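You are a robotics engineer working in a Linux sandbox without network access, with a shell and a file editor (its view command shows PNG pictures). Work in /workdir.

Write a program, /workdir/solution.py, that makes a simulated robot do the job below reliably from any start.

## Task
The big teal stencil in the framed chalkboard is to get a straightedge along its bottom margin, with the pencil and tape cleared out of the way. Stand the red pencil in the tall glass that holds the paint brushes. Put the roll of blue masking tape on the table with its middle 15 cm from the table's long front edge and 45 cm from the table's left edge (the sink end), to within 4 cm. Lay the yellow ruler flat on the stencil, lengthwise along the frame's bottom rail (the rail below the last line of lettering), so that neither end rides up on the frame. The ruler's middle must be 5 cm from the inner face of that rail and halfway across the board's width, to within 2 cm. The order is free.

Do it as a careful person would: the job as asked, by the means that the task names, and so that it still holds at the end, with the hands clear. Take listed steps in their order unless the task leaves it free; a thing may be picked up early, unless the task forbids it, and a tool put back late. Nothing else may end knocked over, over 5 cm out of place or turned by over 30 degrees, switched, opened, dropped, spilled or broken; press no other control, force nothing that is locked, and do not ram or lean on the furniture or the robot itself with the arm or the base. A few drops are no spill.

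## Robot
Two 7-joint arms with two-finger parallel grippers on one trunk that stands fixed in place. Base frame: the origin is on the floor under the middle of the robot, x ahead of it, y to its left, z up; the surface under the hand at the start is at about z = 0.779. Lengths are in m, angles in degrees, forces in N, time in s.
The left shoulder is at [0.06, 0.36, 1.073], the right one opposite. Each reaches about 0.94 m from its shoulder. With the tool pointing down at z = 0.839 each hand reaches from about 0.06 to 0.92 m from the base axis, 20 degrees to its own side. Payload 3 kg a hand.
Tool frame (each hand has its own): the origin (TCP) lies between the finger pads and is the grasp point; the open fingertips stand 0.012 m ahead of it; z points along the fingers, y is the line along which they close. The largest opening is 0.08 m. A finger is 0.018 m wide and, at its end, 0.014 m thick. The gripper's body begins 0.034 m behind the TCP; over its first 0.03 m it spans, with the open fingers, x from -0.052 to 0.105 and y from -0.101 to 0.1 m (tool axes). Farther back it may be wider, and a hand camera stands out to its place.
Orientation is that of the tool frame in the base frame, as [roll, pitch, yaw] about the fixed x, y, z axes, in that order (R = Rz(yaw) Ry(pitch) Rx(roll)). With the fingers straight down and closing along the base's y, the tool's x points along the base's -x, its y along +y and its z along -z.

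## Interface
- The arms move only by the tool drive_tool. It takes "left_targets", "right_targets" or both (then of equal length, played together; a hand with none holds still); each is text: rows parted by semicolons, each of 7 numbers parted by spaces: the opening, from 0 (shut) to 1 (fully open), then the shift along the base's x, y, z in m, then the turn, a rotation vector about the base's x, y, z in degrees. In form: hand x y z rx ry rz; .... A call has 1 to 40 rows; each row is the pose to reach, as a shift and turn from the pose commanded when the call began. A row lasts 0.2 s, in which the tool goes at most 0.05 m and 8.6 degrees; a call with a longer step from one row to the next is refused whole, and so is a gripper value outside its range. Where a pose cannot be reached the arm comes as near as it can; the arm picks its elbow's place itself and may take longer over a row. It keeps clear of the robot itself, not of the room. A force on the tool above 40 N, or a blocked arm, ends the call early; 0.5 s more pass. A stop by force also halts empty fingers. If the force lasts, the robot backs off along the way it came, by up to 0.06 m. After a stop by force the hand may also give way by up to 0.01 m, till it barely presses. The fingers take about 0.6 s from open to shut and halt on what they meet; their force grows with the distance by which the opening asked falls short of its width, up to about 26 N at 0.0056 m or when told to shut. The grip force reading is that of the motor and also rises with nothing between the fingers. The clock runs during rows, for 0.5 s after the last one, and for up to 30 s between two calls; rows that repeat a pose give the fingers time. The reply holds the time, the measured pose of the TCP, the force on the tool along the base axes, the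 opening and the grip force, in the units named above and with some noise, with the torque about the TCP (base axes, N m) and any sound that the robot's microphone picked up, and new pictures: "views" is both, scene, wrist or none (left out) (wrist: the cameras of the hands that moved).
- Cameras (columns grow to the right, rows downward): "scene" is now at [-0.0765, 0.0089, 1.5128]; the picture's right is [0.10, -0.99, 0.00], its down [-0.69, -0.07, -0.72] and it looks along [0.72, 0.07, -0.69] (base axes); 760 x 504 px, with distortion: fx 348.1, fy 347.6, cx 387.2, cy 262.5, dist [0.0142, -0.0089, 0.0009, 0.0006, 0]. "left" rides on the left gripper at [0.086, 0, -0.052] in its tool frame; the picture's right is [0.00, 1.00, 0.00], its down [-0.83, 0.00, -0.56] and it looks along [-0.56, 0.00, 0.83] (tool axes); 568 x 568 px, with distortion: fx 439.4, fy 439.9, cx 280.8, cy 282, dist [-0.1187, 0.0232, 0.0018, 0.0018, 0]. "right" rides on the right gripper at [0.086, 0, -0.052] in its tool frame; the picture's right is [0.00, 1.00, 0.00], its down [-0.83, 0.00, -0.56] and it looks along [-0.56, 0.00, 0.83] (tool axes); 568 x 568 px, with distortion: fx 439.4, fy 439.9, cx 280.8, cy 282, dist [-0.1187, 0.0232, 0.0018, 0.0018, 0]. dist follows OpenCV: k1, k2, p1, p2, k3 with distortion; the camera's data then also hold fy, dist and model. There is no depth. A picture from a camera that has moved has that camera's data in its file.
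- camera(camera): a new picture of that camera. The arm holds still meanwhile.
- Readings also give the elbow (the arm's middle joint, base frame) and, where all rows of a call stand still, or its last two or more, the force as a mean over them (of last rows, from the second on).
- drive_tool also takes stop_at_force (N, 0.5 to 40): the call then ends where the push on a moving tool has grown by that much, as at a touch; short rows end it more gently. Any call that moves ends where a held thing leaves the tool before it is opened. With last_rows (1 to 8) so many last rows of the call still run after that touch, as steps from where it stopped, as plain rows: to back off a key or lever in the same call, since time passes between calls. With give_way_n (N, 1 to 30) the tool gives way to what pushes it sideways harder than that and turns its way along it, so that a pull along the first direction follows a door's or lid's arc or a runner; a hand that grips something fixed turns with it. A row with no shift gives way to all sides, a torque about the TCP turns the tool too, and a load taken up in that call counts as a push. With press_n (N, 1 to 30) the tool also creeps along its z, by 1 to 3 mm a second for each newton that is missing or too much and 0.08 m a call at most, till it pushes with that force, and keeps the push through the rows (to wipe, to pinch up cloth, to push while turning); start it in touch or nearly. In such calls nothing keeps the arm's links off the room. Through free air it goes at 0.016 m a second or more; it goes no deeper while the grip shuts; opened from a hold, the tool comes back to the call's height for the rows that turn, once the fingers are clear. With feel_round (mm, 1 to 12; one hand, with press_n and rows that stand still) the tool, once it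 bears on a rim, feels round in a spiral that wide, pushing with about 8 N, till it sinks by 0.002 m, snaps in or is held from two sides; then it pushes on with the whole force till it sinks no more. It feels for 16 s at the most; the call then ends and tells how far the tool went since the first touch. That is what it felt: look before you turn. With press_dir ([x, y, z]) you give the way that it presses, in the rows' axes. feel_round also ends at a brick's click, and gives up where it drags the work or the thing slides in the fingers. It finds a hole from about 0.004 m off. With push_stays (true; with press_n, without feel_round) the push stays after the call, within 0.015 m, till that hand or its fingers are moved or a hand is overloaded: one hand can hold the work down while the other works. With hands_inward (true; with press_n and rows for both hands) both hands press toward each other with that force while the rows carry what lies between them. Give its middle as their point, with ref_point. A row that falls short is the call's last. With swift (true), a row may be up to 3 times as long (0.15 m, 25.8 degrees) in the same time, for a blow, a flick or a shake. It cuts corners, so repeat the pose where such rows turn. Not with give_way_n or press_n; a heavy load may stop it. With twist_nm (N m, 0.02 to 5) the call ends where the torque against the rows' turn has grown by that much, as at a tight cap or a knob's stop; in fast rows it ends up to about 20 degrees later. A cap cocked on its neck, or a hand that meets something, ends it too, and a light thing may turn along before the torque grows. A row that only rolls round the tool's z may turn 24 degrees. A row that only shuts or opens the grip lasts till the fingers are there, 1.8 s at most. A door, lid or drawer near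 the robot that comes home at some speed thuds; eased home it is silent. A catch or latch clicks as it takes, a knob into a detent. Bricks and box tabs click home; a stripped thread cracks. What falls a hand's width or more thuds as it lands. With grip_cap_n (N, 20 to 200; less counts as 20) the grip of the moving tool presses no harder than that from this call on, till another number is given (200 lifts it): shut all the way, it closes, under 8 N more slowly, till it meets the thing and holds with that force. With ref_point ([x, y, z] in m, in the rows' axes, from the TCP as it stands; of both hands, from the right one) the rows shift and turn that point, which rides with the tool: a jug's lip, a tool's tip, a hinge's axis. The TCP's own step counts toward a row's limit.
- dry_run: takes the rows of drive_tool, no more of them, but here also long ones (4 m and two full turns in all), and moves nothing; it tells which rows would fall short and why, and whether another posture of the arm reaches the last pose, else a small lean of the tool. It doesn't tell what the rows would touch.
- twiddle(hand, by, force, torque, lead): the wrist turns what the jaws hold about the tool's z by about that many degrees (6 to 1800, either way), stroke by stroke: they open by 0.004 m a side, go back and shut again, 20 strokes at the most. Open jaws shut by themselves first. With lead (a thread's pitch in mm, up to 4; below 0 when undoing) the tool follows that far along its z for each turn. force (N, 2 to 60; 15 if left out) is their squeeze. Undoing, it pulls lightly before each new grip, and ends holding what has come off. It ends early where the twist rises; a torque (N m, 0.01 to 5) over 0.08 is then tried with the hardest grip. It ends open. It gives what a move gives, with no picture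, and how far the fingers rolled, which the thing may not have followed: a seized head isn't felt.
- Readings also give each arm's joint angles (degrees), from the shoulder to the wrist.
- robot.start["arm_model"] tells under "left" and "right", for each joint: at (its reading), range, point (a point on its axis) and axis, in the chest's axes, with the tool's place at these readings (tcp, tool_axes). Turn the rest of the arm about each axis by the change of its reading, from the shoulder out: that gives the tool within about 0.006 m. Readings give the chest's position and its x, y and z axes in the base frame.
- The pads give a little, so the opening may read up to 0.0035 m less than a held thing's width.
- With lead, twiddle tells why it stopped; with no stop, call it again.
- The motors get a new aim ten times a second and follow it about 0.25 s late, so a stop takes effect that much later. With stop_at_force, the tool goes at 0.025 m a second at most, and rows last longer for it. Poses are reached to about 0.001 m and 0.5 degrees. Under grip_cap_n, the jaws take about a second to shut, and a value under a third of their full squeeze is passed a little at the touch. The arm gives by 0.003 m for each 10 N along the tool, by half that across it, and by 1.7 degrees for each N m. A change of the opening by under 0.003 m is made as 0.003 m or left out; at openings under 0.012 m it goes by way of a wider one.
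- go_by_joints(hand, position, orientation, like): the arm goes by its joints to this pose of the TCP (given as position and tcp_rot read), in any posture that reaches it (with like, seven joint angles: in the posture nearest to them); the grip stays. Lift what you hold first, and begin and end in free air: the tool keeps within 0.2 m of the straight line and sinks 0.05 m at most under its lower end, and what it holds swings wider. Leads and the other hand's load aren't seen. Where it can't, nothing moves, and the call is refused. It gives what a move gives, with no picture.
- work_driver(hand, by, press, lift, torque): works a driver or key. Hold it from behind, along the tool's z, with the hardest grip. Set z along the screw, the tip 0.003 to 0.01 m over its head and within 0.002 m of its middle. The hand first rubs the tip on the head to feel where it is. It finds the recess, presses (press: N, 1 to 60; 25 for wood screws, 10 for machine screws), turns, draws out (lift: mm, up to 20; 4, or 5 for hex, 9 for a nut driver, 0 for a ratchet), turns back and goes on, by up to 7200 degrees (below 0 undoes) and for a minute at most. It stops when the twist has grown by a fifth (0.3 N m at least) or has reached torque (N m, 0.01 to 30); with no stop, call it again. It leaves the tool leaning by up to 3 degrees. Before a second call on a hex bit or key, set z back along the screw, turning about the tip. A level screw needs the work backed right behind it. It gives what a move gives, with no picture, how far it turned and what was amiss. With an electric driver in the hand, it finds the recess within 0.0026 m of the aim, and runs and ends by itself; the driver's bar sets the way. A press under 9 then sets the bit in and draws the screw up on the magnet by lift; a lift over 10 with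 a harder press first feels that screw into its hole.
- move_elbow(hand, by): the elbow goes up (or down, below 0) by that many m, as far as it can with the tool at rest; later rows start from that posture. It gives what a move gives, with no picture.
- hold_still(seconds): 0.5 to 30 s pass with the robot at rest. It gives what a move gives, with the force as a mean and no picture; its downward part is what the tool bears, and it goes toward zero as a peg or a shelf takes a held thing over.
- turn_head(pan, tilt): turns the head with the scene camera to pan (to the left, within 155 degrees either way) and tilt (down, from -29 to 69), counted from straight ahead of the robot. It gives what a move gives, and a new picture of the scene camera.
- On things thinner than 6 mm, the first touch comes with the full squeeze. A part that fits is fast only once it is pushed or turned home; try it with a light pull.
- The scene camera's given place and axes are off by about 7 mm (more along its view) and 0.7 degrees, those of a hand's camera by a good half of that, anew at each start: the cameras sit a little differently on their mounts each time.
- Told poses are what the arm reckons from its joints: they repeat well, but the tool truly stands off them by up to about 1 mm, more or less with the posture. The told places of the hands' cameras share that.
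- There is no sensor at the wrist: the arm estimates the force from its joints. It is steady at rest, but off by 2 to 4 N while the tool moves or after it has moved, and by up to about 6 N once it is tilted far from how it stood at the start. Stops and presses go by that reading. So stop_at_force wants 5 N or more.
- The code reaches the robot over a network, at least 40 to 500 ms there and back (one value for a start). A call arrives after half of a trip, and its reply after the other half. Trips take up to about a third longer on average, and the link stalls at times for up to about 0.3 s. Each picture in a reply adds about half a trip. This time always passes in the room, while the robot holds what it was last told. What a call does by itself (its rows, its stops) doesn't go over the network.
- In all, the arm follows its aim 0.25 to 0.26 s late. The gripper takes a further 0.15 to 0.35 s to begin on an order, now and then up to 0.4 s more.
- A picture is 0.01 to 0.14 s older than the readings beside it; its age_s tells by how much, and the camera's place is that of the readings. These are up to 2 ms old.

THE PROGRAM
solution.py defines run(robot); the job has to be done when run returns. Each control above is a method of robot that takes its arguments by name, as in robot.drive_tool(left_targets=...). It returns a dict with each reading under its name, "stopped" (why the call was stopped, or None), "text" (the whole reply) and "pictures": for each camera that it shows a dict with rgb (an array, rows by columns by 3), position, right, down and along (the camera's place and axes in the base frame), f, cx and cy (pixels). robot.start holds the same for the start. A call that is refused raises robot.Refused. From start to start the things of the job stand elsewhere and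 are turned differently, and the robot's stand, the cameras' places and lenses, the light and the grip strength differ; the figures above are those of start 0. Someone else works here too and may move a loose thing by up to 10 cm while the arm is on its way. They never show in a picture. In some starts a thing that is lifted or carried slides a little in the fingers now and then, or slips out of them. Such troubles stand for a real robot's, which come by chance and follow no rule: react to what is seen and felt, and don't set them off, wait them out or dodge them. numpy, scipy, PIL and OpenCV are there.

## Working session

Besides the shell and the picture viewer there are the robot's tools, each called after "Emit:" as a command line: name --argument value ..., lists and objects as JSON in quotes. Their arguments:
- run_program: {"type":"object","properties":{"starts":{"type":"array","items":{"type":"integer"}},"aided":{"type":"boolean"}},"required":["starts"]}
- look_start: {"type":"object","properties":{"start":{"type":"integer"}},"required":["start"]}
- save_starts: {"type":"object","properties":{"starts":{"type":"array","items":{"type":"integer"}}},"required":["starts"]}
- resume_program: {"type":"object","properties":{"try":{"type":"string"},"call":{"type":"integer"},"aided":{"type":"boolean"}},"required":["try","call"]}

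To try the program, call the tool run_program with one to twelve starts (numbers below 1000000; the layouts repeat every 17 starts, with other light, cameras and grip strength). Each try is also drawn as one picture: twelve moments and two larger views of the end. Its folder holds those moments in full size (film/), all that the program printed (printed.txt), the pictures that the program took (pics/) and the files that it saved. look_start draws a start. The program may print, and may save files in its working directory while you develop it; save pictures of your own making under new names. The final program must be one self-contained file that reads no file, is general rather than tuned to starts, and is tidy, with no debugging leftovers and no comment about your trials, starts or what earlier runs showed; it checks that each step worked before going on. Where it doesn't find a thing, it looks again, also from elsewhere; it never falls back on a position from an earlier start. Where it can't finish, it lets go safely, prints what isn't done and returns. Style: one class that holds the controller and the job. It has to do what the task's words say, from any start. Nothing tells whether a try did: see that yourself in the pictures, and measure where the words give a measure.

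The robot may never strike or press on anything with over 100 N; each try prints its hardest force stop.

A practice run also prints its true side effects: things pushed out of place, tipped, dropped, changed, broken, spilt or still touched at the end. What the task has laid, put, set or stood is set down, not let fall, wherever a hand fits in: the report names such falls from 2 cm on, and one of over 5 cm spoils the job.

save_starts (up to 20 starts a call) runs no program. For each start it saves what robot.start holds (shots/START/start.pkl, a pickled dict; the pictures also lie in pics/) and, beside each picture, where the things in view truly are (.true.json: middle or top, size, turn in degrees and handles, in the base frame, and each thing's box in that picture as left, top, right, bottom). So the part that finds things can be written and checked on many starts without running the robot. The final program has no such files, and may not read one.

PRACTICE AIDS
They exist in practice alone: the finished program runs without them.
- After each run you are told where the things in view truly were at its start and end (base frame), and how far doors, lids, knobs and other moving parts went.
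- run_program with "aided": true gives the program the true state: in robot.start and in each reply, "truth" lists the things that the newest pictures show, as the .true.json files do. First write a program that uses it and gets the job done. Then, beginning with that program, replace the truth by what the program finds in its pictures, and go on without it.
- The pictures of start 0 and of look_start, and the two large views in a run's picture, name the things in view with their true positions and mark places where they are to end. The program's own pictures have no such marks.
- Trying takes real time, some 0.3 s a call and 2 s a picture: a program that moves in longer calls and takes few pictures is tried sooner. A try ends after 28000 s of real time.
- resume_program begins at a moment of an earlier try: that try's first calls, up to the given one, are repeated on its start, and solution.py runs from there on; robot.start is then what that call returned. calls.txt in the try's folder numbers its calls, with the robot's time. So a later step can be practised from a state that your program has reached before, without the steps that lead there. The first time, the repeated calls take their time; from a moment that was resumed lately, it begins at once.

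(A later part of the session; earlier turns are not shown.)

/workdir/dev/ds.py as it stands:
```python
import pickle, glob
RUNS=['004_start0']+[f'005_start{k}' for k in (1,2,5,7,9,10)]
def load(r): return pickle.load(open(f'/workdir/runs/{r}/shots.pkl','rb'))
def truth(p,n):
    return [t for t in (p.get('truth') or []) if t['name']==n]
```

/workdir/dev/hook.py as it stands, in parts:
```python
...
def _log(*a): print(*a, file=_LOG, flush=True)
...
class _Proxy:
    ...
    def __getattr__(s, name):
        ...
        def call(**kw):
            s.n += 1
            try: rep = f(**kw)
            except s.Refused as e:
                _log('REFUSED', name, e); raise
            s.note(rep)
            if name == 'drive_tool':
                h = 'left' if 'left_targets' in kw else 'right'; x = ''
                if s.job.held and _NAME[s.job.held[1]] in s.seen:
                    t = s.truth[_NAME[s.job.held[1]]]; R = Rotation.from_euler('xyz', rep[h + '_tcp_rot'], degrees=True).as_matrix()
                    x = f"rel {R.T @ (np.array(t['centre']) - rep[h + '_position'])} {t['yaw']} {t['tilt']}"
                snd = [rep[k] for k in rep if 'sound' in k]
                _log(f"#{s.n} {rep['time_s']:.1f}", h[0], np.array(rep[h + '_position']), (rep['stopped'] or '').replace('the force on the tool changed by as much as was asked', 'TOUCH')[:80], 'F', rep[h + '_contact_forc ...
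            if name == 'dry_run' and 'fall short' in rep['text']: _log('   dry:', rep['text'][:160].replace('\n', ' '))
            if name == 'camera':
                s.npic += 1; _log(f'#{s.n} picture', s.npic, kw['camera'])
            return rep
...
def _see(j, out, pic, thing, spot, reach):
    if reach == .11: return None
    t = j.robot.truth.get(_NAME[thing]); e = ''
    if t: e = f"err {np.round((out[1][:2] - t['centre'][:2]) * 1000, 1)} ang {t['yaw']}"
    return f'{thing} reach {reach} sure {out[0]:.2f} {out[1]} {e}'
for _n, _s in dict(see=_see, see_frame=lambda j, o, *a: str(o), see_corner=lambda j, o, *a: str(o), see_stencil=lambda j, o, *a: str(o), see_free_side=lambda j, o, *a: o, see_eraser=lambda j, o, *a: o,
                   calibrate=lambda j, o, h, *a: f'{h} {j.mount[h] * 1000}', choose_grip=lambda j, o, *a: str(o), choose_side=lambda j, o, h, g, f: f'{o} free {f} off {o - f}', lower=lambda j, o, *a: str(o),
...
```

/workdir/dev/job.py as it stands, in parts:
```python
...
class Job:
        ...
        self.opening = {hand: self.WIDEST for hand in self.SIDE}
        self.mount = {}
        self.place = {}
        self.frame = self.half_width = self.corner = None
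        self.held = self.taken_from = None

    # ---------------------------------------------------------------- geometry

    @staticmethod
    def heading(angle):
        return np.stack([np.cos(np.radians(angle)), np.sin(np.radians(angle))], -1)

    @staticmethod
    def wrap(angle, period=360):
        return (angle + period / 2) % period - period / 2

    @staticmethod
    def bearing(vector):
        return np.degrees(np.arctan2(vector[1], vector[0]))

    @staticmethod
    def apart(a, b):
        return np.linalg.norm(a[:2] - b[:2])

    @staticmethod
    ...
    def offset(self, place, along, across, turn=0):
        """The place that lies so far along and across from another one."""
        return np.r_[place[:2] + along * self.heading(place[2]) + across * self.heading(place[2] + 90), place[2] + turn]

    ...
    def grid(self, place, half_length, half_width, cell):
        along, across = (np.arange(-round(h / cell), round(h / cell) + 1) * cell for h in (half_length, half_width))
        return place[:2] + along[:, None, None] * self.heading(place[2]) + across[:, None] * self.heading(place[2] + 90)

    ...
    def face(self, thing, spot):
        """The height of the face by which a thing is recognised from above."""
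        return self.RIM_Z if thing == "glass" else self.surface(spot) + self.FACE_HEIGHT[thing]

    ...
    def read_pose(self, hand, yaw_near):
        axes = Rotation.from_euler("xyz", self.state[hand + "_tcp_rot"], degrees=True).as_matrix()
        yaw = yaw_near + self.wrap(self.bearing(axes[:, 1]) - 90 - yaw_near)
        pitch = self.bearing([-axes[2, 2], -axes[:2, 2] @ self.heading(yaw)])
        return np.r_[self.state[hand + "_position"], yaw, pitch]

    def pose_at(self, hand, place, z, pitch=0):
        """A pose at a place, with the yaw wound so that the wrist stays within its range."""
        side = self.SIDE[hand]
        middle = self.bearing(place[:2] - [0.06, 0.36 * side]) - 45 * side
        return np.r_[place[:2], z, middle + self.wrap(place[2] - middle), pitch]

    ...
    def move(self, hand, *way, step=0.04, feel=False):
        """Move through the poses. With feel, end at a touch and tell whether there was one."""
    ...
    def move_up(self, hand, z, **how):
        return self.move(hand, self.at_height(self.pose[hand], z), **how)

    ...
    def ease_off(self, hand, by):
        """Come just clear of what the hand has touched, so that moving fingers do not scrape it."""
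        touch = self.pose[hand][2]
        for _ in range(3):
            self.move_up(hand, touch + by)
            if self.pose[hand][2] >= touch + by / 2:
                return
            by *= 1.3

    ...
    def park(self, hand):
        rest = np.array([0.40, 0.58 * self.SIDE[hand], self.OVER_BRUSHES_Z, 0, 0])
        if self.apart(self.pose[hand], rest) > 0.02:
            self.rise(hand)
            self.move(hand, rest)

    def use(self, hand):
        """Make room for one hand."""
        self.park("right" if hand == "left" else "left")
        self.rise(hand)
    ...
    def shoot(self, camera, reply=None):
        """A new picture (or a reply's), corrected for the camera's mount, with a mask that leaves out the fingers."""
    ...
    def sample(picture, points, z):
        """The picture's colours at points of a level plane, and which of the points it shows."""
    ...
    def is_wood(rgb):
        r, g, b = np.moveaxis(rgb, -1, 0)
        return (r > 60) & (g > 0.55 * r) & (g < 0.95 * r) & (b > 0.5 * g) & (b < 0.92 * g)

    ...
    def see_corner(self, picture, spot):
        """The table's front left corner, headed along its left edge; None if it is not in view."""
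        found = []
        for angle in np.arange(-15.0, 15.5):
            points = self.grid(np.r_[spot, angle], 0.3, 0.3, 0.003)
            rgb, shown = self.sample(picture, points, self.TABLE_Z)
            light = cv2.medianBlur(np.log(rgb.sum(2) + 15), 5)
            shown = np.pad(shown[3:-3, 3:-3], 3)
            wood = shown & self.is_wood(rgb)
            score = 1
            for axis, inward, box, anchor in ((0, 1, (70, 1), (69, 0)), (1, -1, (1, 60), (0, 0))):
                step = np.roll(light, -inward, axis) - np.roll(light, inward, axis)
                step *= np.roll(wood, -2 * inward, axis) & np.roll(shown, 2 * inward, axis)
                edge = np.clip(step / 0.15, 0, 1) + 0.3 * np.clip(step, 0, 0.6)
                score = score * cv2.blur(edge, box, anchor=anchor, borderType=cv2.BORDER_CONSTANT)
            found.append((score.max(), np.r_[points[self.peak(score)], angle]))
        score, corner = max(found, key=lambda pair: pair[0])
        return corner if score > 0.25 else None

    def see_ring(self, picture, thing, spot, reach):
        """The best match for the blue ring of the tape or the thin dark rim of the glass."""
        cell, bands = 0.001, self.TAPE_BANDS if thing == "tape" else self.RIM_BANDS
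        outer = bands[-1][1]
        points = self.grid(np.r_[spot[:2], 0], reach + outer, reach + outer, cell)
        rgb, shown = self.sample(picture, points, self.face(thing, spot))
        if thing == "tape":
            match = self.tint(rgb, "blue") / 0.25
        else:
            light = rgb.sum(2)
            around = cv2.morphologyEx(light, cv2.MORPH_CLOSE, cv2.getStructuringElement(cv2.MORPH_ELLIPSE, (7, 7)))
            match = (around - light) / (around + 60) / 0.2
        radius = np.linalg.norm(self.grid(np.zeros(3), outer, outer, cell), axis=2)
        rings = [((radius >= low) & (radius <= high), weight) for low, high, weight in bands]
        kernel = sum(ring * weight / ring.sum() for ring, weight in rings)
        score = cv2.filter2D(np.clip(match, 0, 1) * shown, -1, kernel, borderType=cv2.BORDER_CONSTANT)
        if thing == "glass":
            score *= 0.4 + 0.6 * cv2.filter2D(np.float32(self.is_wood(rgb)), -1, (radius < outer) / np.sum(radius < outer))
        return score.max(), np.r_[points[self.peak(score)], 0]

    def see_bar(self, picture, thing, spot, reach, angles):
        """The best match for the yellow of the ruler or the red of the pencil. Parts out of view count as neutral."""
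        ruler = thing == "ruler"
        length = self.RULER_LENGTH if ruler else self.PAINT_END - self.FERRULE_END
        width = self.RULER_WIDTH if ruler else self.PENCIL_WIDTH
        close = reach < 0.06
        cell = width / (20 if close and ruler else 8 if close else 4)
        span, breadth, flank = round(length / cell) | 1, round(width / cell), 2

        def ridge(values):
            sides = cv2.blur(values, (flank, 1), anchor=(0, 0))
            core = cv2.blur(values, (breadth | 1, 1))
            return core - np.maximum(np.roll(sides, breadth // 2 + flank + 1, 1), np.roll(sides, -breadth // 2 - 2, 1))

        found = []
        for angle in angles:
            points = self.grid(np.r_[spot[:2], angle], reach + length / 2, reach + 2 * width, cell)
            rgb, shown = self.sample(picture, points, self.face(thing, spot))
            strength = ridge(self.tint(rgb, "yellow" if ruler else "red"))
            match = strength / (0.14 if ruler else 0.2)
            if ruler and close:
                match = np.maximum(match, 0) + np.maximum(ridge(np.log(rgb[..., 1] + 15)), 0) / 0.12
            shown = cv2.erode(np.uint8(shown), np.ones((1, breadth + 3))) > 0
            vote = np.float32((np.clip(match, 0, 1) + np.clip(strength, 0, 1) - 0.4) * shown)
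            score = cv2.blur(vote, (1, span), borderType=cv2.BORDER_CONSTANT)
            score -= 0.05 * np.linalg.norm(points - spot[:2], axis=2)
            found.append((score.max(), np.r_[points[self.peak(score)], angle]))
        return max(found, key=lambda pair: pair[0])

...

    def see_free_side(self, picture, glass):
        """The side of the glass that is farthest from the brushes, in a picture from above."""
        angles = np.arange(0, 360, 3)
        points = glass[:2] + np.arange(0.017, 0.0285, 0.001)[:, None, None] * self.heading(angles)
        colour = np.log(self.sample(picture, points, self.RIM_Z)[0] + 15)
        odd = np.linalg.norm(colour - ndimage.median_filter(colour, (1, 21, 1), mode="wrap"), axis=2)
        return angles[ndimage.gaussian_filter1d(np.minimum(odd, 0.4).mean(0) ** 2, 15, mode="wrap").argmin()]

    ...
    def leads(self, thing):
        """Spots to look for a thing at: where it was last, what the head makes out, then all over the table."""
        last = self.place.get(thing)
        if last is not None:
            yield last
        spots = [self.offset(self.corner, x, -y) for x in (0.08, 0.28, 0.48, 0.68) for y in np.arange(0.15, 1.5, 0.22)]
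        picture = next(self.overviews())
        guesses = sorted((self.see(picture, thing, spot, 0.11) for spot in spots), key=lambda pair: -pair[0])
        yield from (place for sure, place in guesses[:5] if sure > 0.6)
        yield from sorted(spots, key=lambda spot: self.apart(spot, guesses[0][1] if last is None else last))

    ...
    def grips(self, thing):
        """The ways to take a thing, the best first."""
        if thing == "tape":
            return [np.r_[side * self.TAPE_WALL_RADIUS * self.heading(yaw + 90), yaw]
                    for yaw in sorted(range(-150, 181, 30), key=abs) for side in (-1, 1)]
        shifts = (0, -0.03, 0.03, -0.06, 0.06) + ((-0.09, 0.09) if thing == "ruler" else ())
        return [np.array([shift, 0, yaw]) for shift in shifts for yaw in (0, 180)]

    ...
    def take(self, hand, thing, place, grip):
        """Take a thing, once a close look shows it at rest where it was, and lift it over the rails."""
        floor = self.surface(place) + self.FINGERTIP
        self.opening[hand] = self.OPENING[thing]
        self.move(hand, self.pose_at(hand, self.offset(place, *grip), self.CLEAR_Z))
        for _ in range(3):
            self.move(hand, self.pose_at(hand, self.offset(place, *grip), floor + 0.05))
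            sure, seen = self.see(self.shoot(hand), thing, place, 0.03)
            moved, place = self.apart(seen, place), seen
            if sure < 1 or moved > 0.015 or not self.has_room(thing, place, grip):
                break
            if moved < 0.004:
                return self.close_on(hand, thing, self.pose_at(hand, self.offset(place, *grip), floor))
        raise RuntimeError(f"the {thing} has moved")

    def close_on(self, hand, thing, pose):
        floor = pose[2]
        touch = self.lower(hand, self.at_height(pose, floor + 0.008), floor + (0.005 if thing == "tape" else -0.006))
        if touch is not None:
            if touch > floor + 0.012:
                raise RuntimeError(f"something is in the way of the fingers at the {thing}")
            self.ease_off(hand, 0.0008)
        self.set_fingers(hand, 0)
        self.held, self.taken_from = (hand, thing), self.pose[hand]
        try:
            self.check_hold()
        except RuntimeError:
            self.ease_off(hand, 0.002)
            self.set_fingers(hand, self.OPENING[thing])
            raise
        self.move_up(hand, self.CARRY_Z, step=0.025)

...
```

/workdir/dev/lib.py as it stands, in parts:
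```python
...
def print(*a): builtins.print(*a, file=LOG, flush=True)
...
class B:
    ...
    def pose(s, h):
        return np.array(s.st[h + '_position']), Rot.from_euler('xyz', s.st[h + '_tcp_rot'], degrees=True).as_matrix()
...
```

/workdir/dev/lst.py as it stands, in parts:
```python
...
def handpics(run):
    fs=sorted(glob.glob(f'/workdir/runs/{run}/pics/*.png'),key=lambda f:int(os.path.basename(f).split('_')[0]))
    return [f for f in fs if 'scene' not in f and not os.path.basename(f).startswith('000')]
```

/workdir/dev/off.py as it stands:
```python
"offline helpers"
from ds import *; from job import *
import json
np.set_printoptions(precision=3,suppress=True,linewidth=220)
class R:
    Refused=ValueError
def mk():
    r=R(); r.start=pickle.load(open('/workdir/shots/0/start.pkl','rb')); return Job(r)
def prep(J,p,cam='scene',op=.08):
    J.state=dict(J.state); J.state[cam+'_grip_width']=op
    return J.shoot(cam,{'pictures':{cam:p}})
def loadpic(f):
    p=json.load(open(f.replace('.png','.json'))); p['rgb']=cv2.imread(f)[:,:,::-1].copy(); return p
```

```bash
cd /workdir/dev; cp job.py job_v1.py; python - <<'E'
s=open('job.py').read()
def rep(a,b):
    global s
    assert s.count(a)==1,(s.count(a),a)
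    s=s.replace(a,b)
a=s.index('    def see_ring('); b=s.index('    def see_bar(')
s=s[:a]+'''    def ring_score(self, match, bands, side=None):
        """How well a map of 1 mm cells fits rings round each cell: all round, or on one side only."""
        cells = self.grid(np.zeros(3), bands[-1][1], bands[-1][1], 0.001)
        radius = np.linalg.norm(cells, axis=2)
        part = side is None or cells @ self.heading(side) > radius / 2
        rings = [((radius >= low) & (radius <= high) & part, weight) for low, high, weight in bands]
        kernel = sum(ring * weight / ring.sum() for ring, weight in rings)
        return cv2.filter2D(np.float32(np.clip(match, 0, 1)), -1, kernel, borderType=cv2.BORDER_CONSTANT)

    def see_tape(self, picture, spot, reach):
        """The best match for a blue ring."""
        points = self.grid(np.r_[spot[:2], 0], reach + 0.07, reach + 0.07, 0.001)
        rgb, shown = self.sample(picture, points, self.face("tape", spot))
        score = self.ring_score(self.tint(rgb, "blue") / 0.25 * shown, self.TAPE_BANDS)
        return score.max() / 0.3, np.r_[points[self.peak(score)], 0]

    def see_rim(self, picture, spot, reach):
        """The best match for a thin dark ring that is closed on all sides and has the table showing through it."""
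        points = self.grid(np.r_[spot[:2], 0], reach + 0.04, reach + 0.04, 0.001)
        rgb, shown = self.sample(picture, points, self.RIM_Z)
        match = self.strokes(rgb, cv2.getStructuringElement(cv2.MORPH_ELLIPSE, (7, 7))) / 0.2 * shown
        sides = np.array([self.ring_score(match, self.RIM_BANDS, side) for side in range(0, 360, 45)])
        score = sides.min(0) * np.clip(cv2.blur(np.float32(self.is_wood(rgb)), (65, 65)) / 0.6, 0.3, 1)
        near = np.linalg.norm(points - points[self.peak(score)], axis=2) < 0.004
        return score.max() / 0.19, np.r_[points[self.peak(sides.mean(0) * near)], 0]

    def see_brushes(self, picture, spot, reach):
        """The best match for thin upright strokes that stand on the table, in a picture from the side."""
        points = self.grid(np.r_[spot[:2], 0], reach + 0.02, reach + 0.02, 0.002)
        layers = [self.strokes(self.sample(picture, points, self.TABLE_Z + height)[0], np.ones((1, 9)))
                  for height in np.arange(0.03, 0.2, 0.02)]
        score = np.min([cv2.blur(np.minimum(layer, 0.2), (25, 5)) for layer in layers], axis=0)
        score *= cv2.blur(np.float32(self.is_wood(self.sample(picture, points, self.TABLE_Z)[0])), (45, 45))
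        score = np.pad(score[10:-10, 10:-10], 10)
        return score.max() / 0.03, np.r_[points[self.peak(score)], 0]

'''+s[b:]
rep('''    @staticmethod
    def peak(score):''','''    @staticmethod
    def strokes(rgb, kernel):
        """How much darker than their surroundings lines are that are thinner than the kernel."""
        light = rgb.sum(2)
        around = cv2.morphologyEx(light, cv2.MORPH_CLOSE, kernel)
        return (around - light) / (around + 60)

    @staticmethod
    def peak(score):''')
a=s.index('        def ridge(values):'); b=s.index('    def see_free_side(')
s=s[:a]+'''        found = []
        for angle in angles:
            points = self.grid(np.r_[spot[:2], angle], reach + length / 2, reach + 2 * width, cell)
            rgb, shown = self.sample(picture, points, self.face(thing, spot))
            tint = self.tint(rgb, "yellow" if ruler else "red")
            flank = cv2.blur(tint, (2, 1), anchor=(0, 0))
            beside = np.maximum(np.roll(flank, breadth // 2 + 3, 1), np.roll(flank, -breadth // 2 - 2, 1))
            ridge = cv2.blur(tint, (breadth | 1, 1)) - beside
            shown = cv2.erode(np.uint8(shown), np.ones((1, breadth + 3))) > 0
            vote = (np.clip(ridge / (0.14 if ruler else 0.2), 0, 1) + np.clip(ridge, 0, 1) - 0.4) * shown
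            score = cv2.blur(np.float32(vote), (1, span), borderType=cv2.BORDER_CONSTANT)
            score -= 0.05 * np.linalg.norm(points - spot[:2], axis=2)
            found.append((score.max(), np.r_[points[self.peak(score)], angle]))
        return max(found, key=lambda pair: pair[0])

    def see_pencil_ends(self, picture, paint):
        """The pencil's middle, headed from the eraser to the tip, from the order of colours along it."""
        found = []
        for turn in (0, 180):
            place = self.offset(paint, 0, 0, turn)
            rgb, shown = self.sample(picture, self.grid(place, 0.12, 0.002, 0.001), self.face("pencil", paint))
            red, shown = self.tint(rgb, "red").mean(1), shown.all(1)
            for shift in np.arange(-0.025, 0.025, 0.001):
                run = np.linspace(-0.12, 0.12, len(red)) - shift + self.PENCIL_LENGTH / 2
                bounds = [run < end for end in (0, self.ERASER_END, self.FERRULE_END, self.PAINT_END)]
                expected = np.select(bounds, [0, 0.6, 0, 1], 0) * np.percentile(red * shown, 88)
                found.append((np.sum((red - expected) ** 2 * shown), self.offset(place, shift, 0)))
        return min(found, key=lambda pair: pair[0])[1]

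    def see(self, picture, thing, spot, reach):
        """How surely a thing shows near a spot (1 is sure enough), and its place."""
        if thing in ("tape", "glass"):
            return (self.see_tape if thing == "tape" else self.see_rim)(picture, spot, reach)
        spot = self.see_bar(picture, thing, spot, reach, np.arange(-180, 0, 4))[1]
        score, place = self.see_bar(picture, thing, spot, 0.03, spot[2] + np.arange(-4, 4.5, 0.5))
        return score / 0.45, self.see_pencil_ends(picture, place) if thing == "pencil" else place

    def see_close(self, picture, thing, place):
        """The same for a thing right under the fingers. Only a part of it shows, and what lies beyond them may glare."""
        if thing == "tape":
            sure, seen = self.see_tape(picture, place, 0.03)
            return sure / 0.7, seen
        picture["clear"][round(picture["cy"] + 0.26 * picture["fy"]):] = 0
        score, seen = self.see_bar(picture, thing, place, 0.03, [place[2]])
        return score / 0.15, np.r_[(self.see_pencil_ends(picture, seen) if thing == "pencil" else seen)[:2], place[2]]

'''+s[b:]
rep("span, breadth, flank = round(length / cell) | 1, round(width / cell), 2\n\n","span, breadth = round(length / cell) | 1, round(width / cell)\n")
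rep('''        guesses = sorted((self.see(picture, thing, spot, 0.11) for spot in spots), key=lambda pair: -pair[0])
''','''        guesses = [self.see_brushes(picture, spot, 0.11) if thing == "glass" else self.see(picture, thing, spot, 0.11)
                   for spot in spots]
        guesses.sort(key=lambda pair: -pair[0])
''')
a=s.index('        for _ in range(3):\n            self.move(hand, self.pose_at(hand, self.offset(place, *grip), floor + 0.05))'); b=s.index('    def close_on(')
s=s[:a]+'''        self.move_up(hand, floor + 0.05)
        sure, seen = self.see_close(self.shoot(hand), thing, place)
        if sure < 1 or self.apart(seen, place) > 0.008:
            raise RuntimeError(f"the {thing} has moved")
        self.close_on(hand, thing, self.pose_at(hand, self.offset(seen, *grip), floor))

'''+s[b:]
rep('''        self.move(hand, self.pose_at(hand, self.offset(place, *grip), self.CLEAR_Z))
        self.move_up(hand, floor + 0.05)
''','''        for z in (self.CLEAR_Z, floor + 0.05):
            self.move(hand, self.pose_at(hand, self.offset(place, *grip), z))
''')
rep('''            self.move(hand, rest)
''','''            self.move(hand, rest)
            if abs(self.state[hand + "_joint angles"][2]) > 35:
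                self.state = self.robot.move_elbow(hand=hand, by=0.2)
                self.pose[hand] = self.read_pose(hand, 0)
''')
rep('((-0.09, 0.09) if thing == "ruler" else ())','((-0.09, 0.09, -0.12, 0.12) if thing == "ruler" else ())')
open('job.py','w').write(s)
h=open('hook.py').read()
h=h.replace("dict(see=_see,","dict(see=_see, see_close=lambda j, o, p, t, s: _see(j, o, p, t, s, 0),")
h=h.replace("            if name == 'camera':","            if name == 'move_elbow': _log(f'#{s.n} elbow', kw, np.round(rep[kw['hand'] + '_joint angles']).astype(int), rep['stopped'])\n            if name == 'camera':")
open('hook.py','w').write(h)
E
cat > t_close.py <<'E'
from off import *; from lst import *
import re
J=mk()
for run in ['009_start0','009_start1','009_start5','009_start7']:
    E=pickle.load(open(f'/workdir/runs/{run}/end.pkl','rb')); J.mount=E['mount']; J.frame=E['frame']; J.half_width=E['half']
    P=handpics(run); L=open(f'/workdir/runs/{run}/log.txt').read().split('\n'); far={}; w=.08
    for l in L:
        m=re.search(r' w ([\d.]+) ',l)
        if m: w=float(m[1])
        m=re.match(r'#\d+ picture (\d+) (\w+)',l)
        if m: n,cam=int(m[1]),m[2]
        m=re.match(r'>> see (\w+) reach ([\d.]+) sure ([\d.]+) \[(.*?)\] err \[(.*?)\]',l)
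        if not m or n>64: continue
        thing,reach=m[1],float(m[2]); old=np.array(m[4].split(),float); true=old[:2]-np.array(m[5].split(),float)/1000
        pic=prep(J,loadpic(P[n-1]),cam,w)
        if reach>.05:
            far[thing]=old
            if run=='009_start1' and 12<n<50 and thing=='glass': continue
            s,p=J.see(pic,thing,old,reach)
        else: s,p=J.see_close(pic,thing,far[thing])
        print(run,n,thing,reach,'old',m[3],m[5],'new %.2f'%s,np.round((p[:2]-true)*1000,1),p[2])
E
python t_close.py | grep -v 'tape 0.25\|ruler 0.25'
```

```text
009_start0 10 glass 0.25 old 0.49 259.3  66.9 new 0.49 [381.3 114.9] 0.0
009_start0 11 glass 0.25 old 2.18 -0.5 -0.5 new 2.90 [-0.5 -0.5] 0.0
009_start0 14 tape 0.03 old 1.28  1. -2. new 1.83 [ 1. -2.] 0.0
009_start0 16 glass 0.25 old 2.20 -0.5 -0.5 new 2.93 [-0.5 -0.5] 0.0
009_start0 17 pencil 0.25 old 2.27 -2.1  0.1 new 2.27 [-1.7 -0.3] -70.0
009_start0 18 pencil 0.25 old 2.20 -2.1  0.5 new 2.21 [-1.7  0. ] -70.0
009_start0 19 pencil 0.03 old 2.06 -0.3 -1.4 new 1.59 [-0.8 -0.4] -70.0
009_start0 20 glass 0.15 old 2.17 -0.5  0.5 new 3.05 [-0.5  0.5] 0.0
009_start0 21 glass 0.25 old 2.07 -0.5 -0.5 new 2.26 [-0.5 -0.5] 0.0
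009_start0 23 ruler 0.03 old 1.24   1.4 -24.9 new 2.20 [-0.5 -1.1] -85.0
009_start0 25 ruler 0.03 old 1.27  -0.1 -25.  new 2.23 [ 1.2 -1. ] -84.5
009_start0 27 ruler 0.03 old 1.26   2.7 -23.  new 2.20 [ 1.2 -1. ] -84.5
009_start0 29 ruler 0.03 old 1.27   1.  -23.2 new 2.22 [-0.5 -1.1] -85.0
009_start0 31 ruler 0.03 old 1.21 -0.7  0.6 new 2.19 [-0.5 -1.1] -85.0
009_start0 34 glass 0.25 old 2.01 -0.5 -0.5 new 2.33 [-0.5 -0.5] 0.0
009_start1 10 glass 0.25 old 1.27 425. 693. new 0.28 [522. 699.] 0.0
009_start1 11 glass 0.25 old 1.27 448. 714. new 0.45 [546. 809.] 0.0
009_start1 12 glass 0.25 old 1.34 456. 722. new 0.52 [457. 722.] 0.0
009_start1 15 tape 0.03 old 1.39 -1. -1. new 1.99 [-1. -1.] 0.0
009_start1 20 pencil 0.25 old 2.29 0.9 1.5 new 2.29 [0.6 1.8] -70.0
009_start1 21 pencil 0.25 old 2.26 0.6 1.8 new 2.27 [0.3 2.1] -70.0
009_start1 22 pencil 0.03 old 2.21 1.6 1.6 new 5.24 [0.6 1.7] -70.0
009_start1 26 pencil 0.25 old 2.19 0.8 2.2 new 2.18 [0.1 2.6] -90.0
009_start1 27 pencil 0.03 old 2.20 1.7 1.7 new 5.26 [0.8 2.1] -90.0
009_start1 31 pencil 0.25 old 2.23 -0.   1.4 new 2.24 [0.2 1.8] -90.0
009_start1 32 pencil 0.03 old 0.96  0.2 27.9 new 1.39 [-1.  -1.8] -90.5
009_start1 36 pencil 0.25 old 2.21 0.2 0.8 new 2.21 [0.4 1.2] -90.0
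009_start1 37 pencil 0.03 old 0.96 -0.1 39.3 new 1.35 [-0.8 -1.4] -90.5
009_start1 41 pencil 0.25 old 2.19 0.4 1.2 new 2.18 [0.6 1.6] -90.0
009_start1 42 pencil 0.03 old 0.97  0.6 28.7 new 1.44 [ 0.4 -2. ] -90.0
009_start1 46 pencil 0.25 old 2.19 1.1 1.6 new 2.20 [0.4 1. ] -90.5
009_start1 47 pencil 0.03 old 0.89  1.5 35.7 new 1.29 [ 0.2 -1.6] -90.0
009_start1 50 glass 0.25 old 1.25 456. 728. new 0.34 [555. 823.] 0.0
009_start1 51 pencil 0.25 old 2.19 0.4 1.  new 2.20 [0.6 1.4] -90.0
009_start1 52 pencil 0.03 old 0.88  1.4 28.5 new 1.33 [-0.6 -2.1] -90.5
009_start1 54 ruler 0.03 old 1.15 -7.3 39.7 new 2.23 [-5.4 58.7] -85.0
009_start1 57 ruler 0.03 old 1.29 -1.   0.3 new 2.21 [-1.   0.3] -85.0
009_start1 59 ruler 0.03 old 1.29 -0.2  0.5 new 2.22 [-0.1 -1.2] -85.0
009_start1 61 ruler 0.03 old 1.28 -1.   0.2 new 2.19 [-1.   0.2] -85.0
009_start1 64 glass 0.25 old 1.27 337. 769. new 0.68 [337. 769.] 0.0
009_start5 10 glass 0.25 old 1.67 -0. -0. new 2.14 [0. 0.] 0.0
009_start5 13 tape 0.03 old 1.34 -0. -1. new 1.91 [ 0. -1.] 0.0
009_start5 15 glass 0.25 old 1.65 -0. -0. new 1.87 [0. 0.] 0.0
009_start5 16 pencil 0.25 old 2.24 -0.1  0.1 new 2.24 [-0.1 -0.5] -70.5
009_start5 17 pencil 0.25 old 2.26 -0.6  1.3 new 2.26 [-0.6  0.7] -70.5
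009_start5 18 pencil 0.03 old 2.03  2.3 -1.2 new 1.65 [ 0.2 -0.8] -70.5
009_start5 19 glass 0.15 old 2.10 -0. -0. new 3.01 [0. 0.] 0.0
009_start5 20 glass 0.25 old 1.55 -0. -1. new 1.59 [ 0. -1.] 0.0
009_start5 22 ruler 0.03 old 1.27 0.1 0.4 new 2.13 [ 0.2 -1.3] -84.5
009_start5 25 glass 0.25 old 1.62 -0. -0. new 1.65 [0. 0.] 0.0
009_start7 10 glass 0.25 old 2.12 -0. -0. new 2.94 [0. 0.] 0.0
009_start7 13 tape 0.03 old 1.48  0. -2. new 2.11 [ 0. -2.] 0.0
009_start7 15 glass 0.25 old 2.05 -0. -0. new 2.76 [0. 0.] 0.0
009_start7 16 pencil 0.25 old 2.25 -0.2 -0.1 new 2.25 [-0.5  0.2] -70.5
009_start7 17 pencil 0.25 old 2.20 -0.1 -0.6 new 2.21 [-0.4 -0.3] -70.5
009_start7 18 pencil 0.03 old 2.06  0.7 -2.9 new 1.84 [ 0.7 -2.8] -70.5
009_start7 19 glass 0.15 old 2.03 -0. -0. new 3.08 [0. 0.] 0.0
009_start7 20 glass 0.25 old 2.01 -1. -0. new 3.11 [-1.  0.] 0.0
009_start7 22 ruler 0.03 old 1.26 -1.2 -0.8 new 2.21 [-1.2 -0.8] -85.0
009_start7 24 ruler 0.03 old 1.26 -0.2 -2.2 new 2.23 [-0.3 -0.5] -85.0
009_start7 27 glass 0.25 old 1.87 -0. -0. new 3.11 [0. 0.] 0.0
```

```bash
cd /workdir; sed -i 's|return score / 0.15, np.r_|return score / 0.1, np.r_|' dev/job.py; cat dev/job.py dev/hook.py > solution.py; python -c "import solution" && rm -f log.txt; cat > dev/sum.sh <<'E'
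#!/bin/bash
for f in /workdir/runs/$1_*/log.txt; do echo "== $(basename $(dirname $f)) $(tail -1 $f | cut -c1-60)"; grep 'SETBACK\|MOVED\|REFUSED\|elbow\|   now \|choose_side' $f | cut -c1-170 | head -${2:-12}; done
E
chmod +x dev/sum.sh
```

```text
(no output)
```

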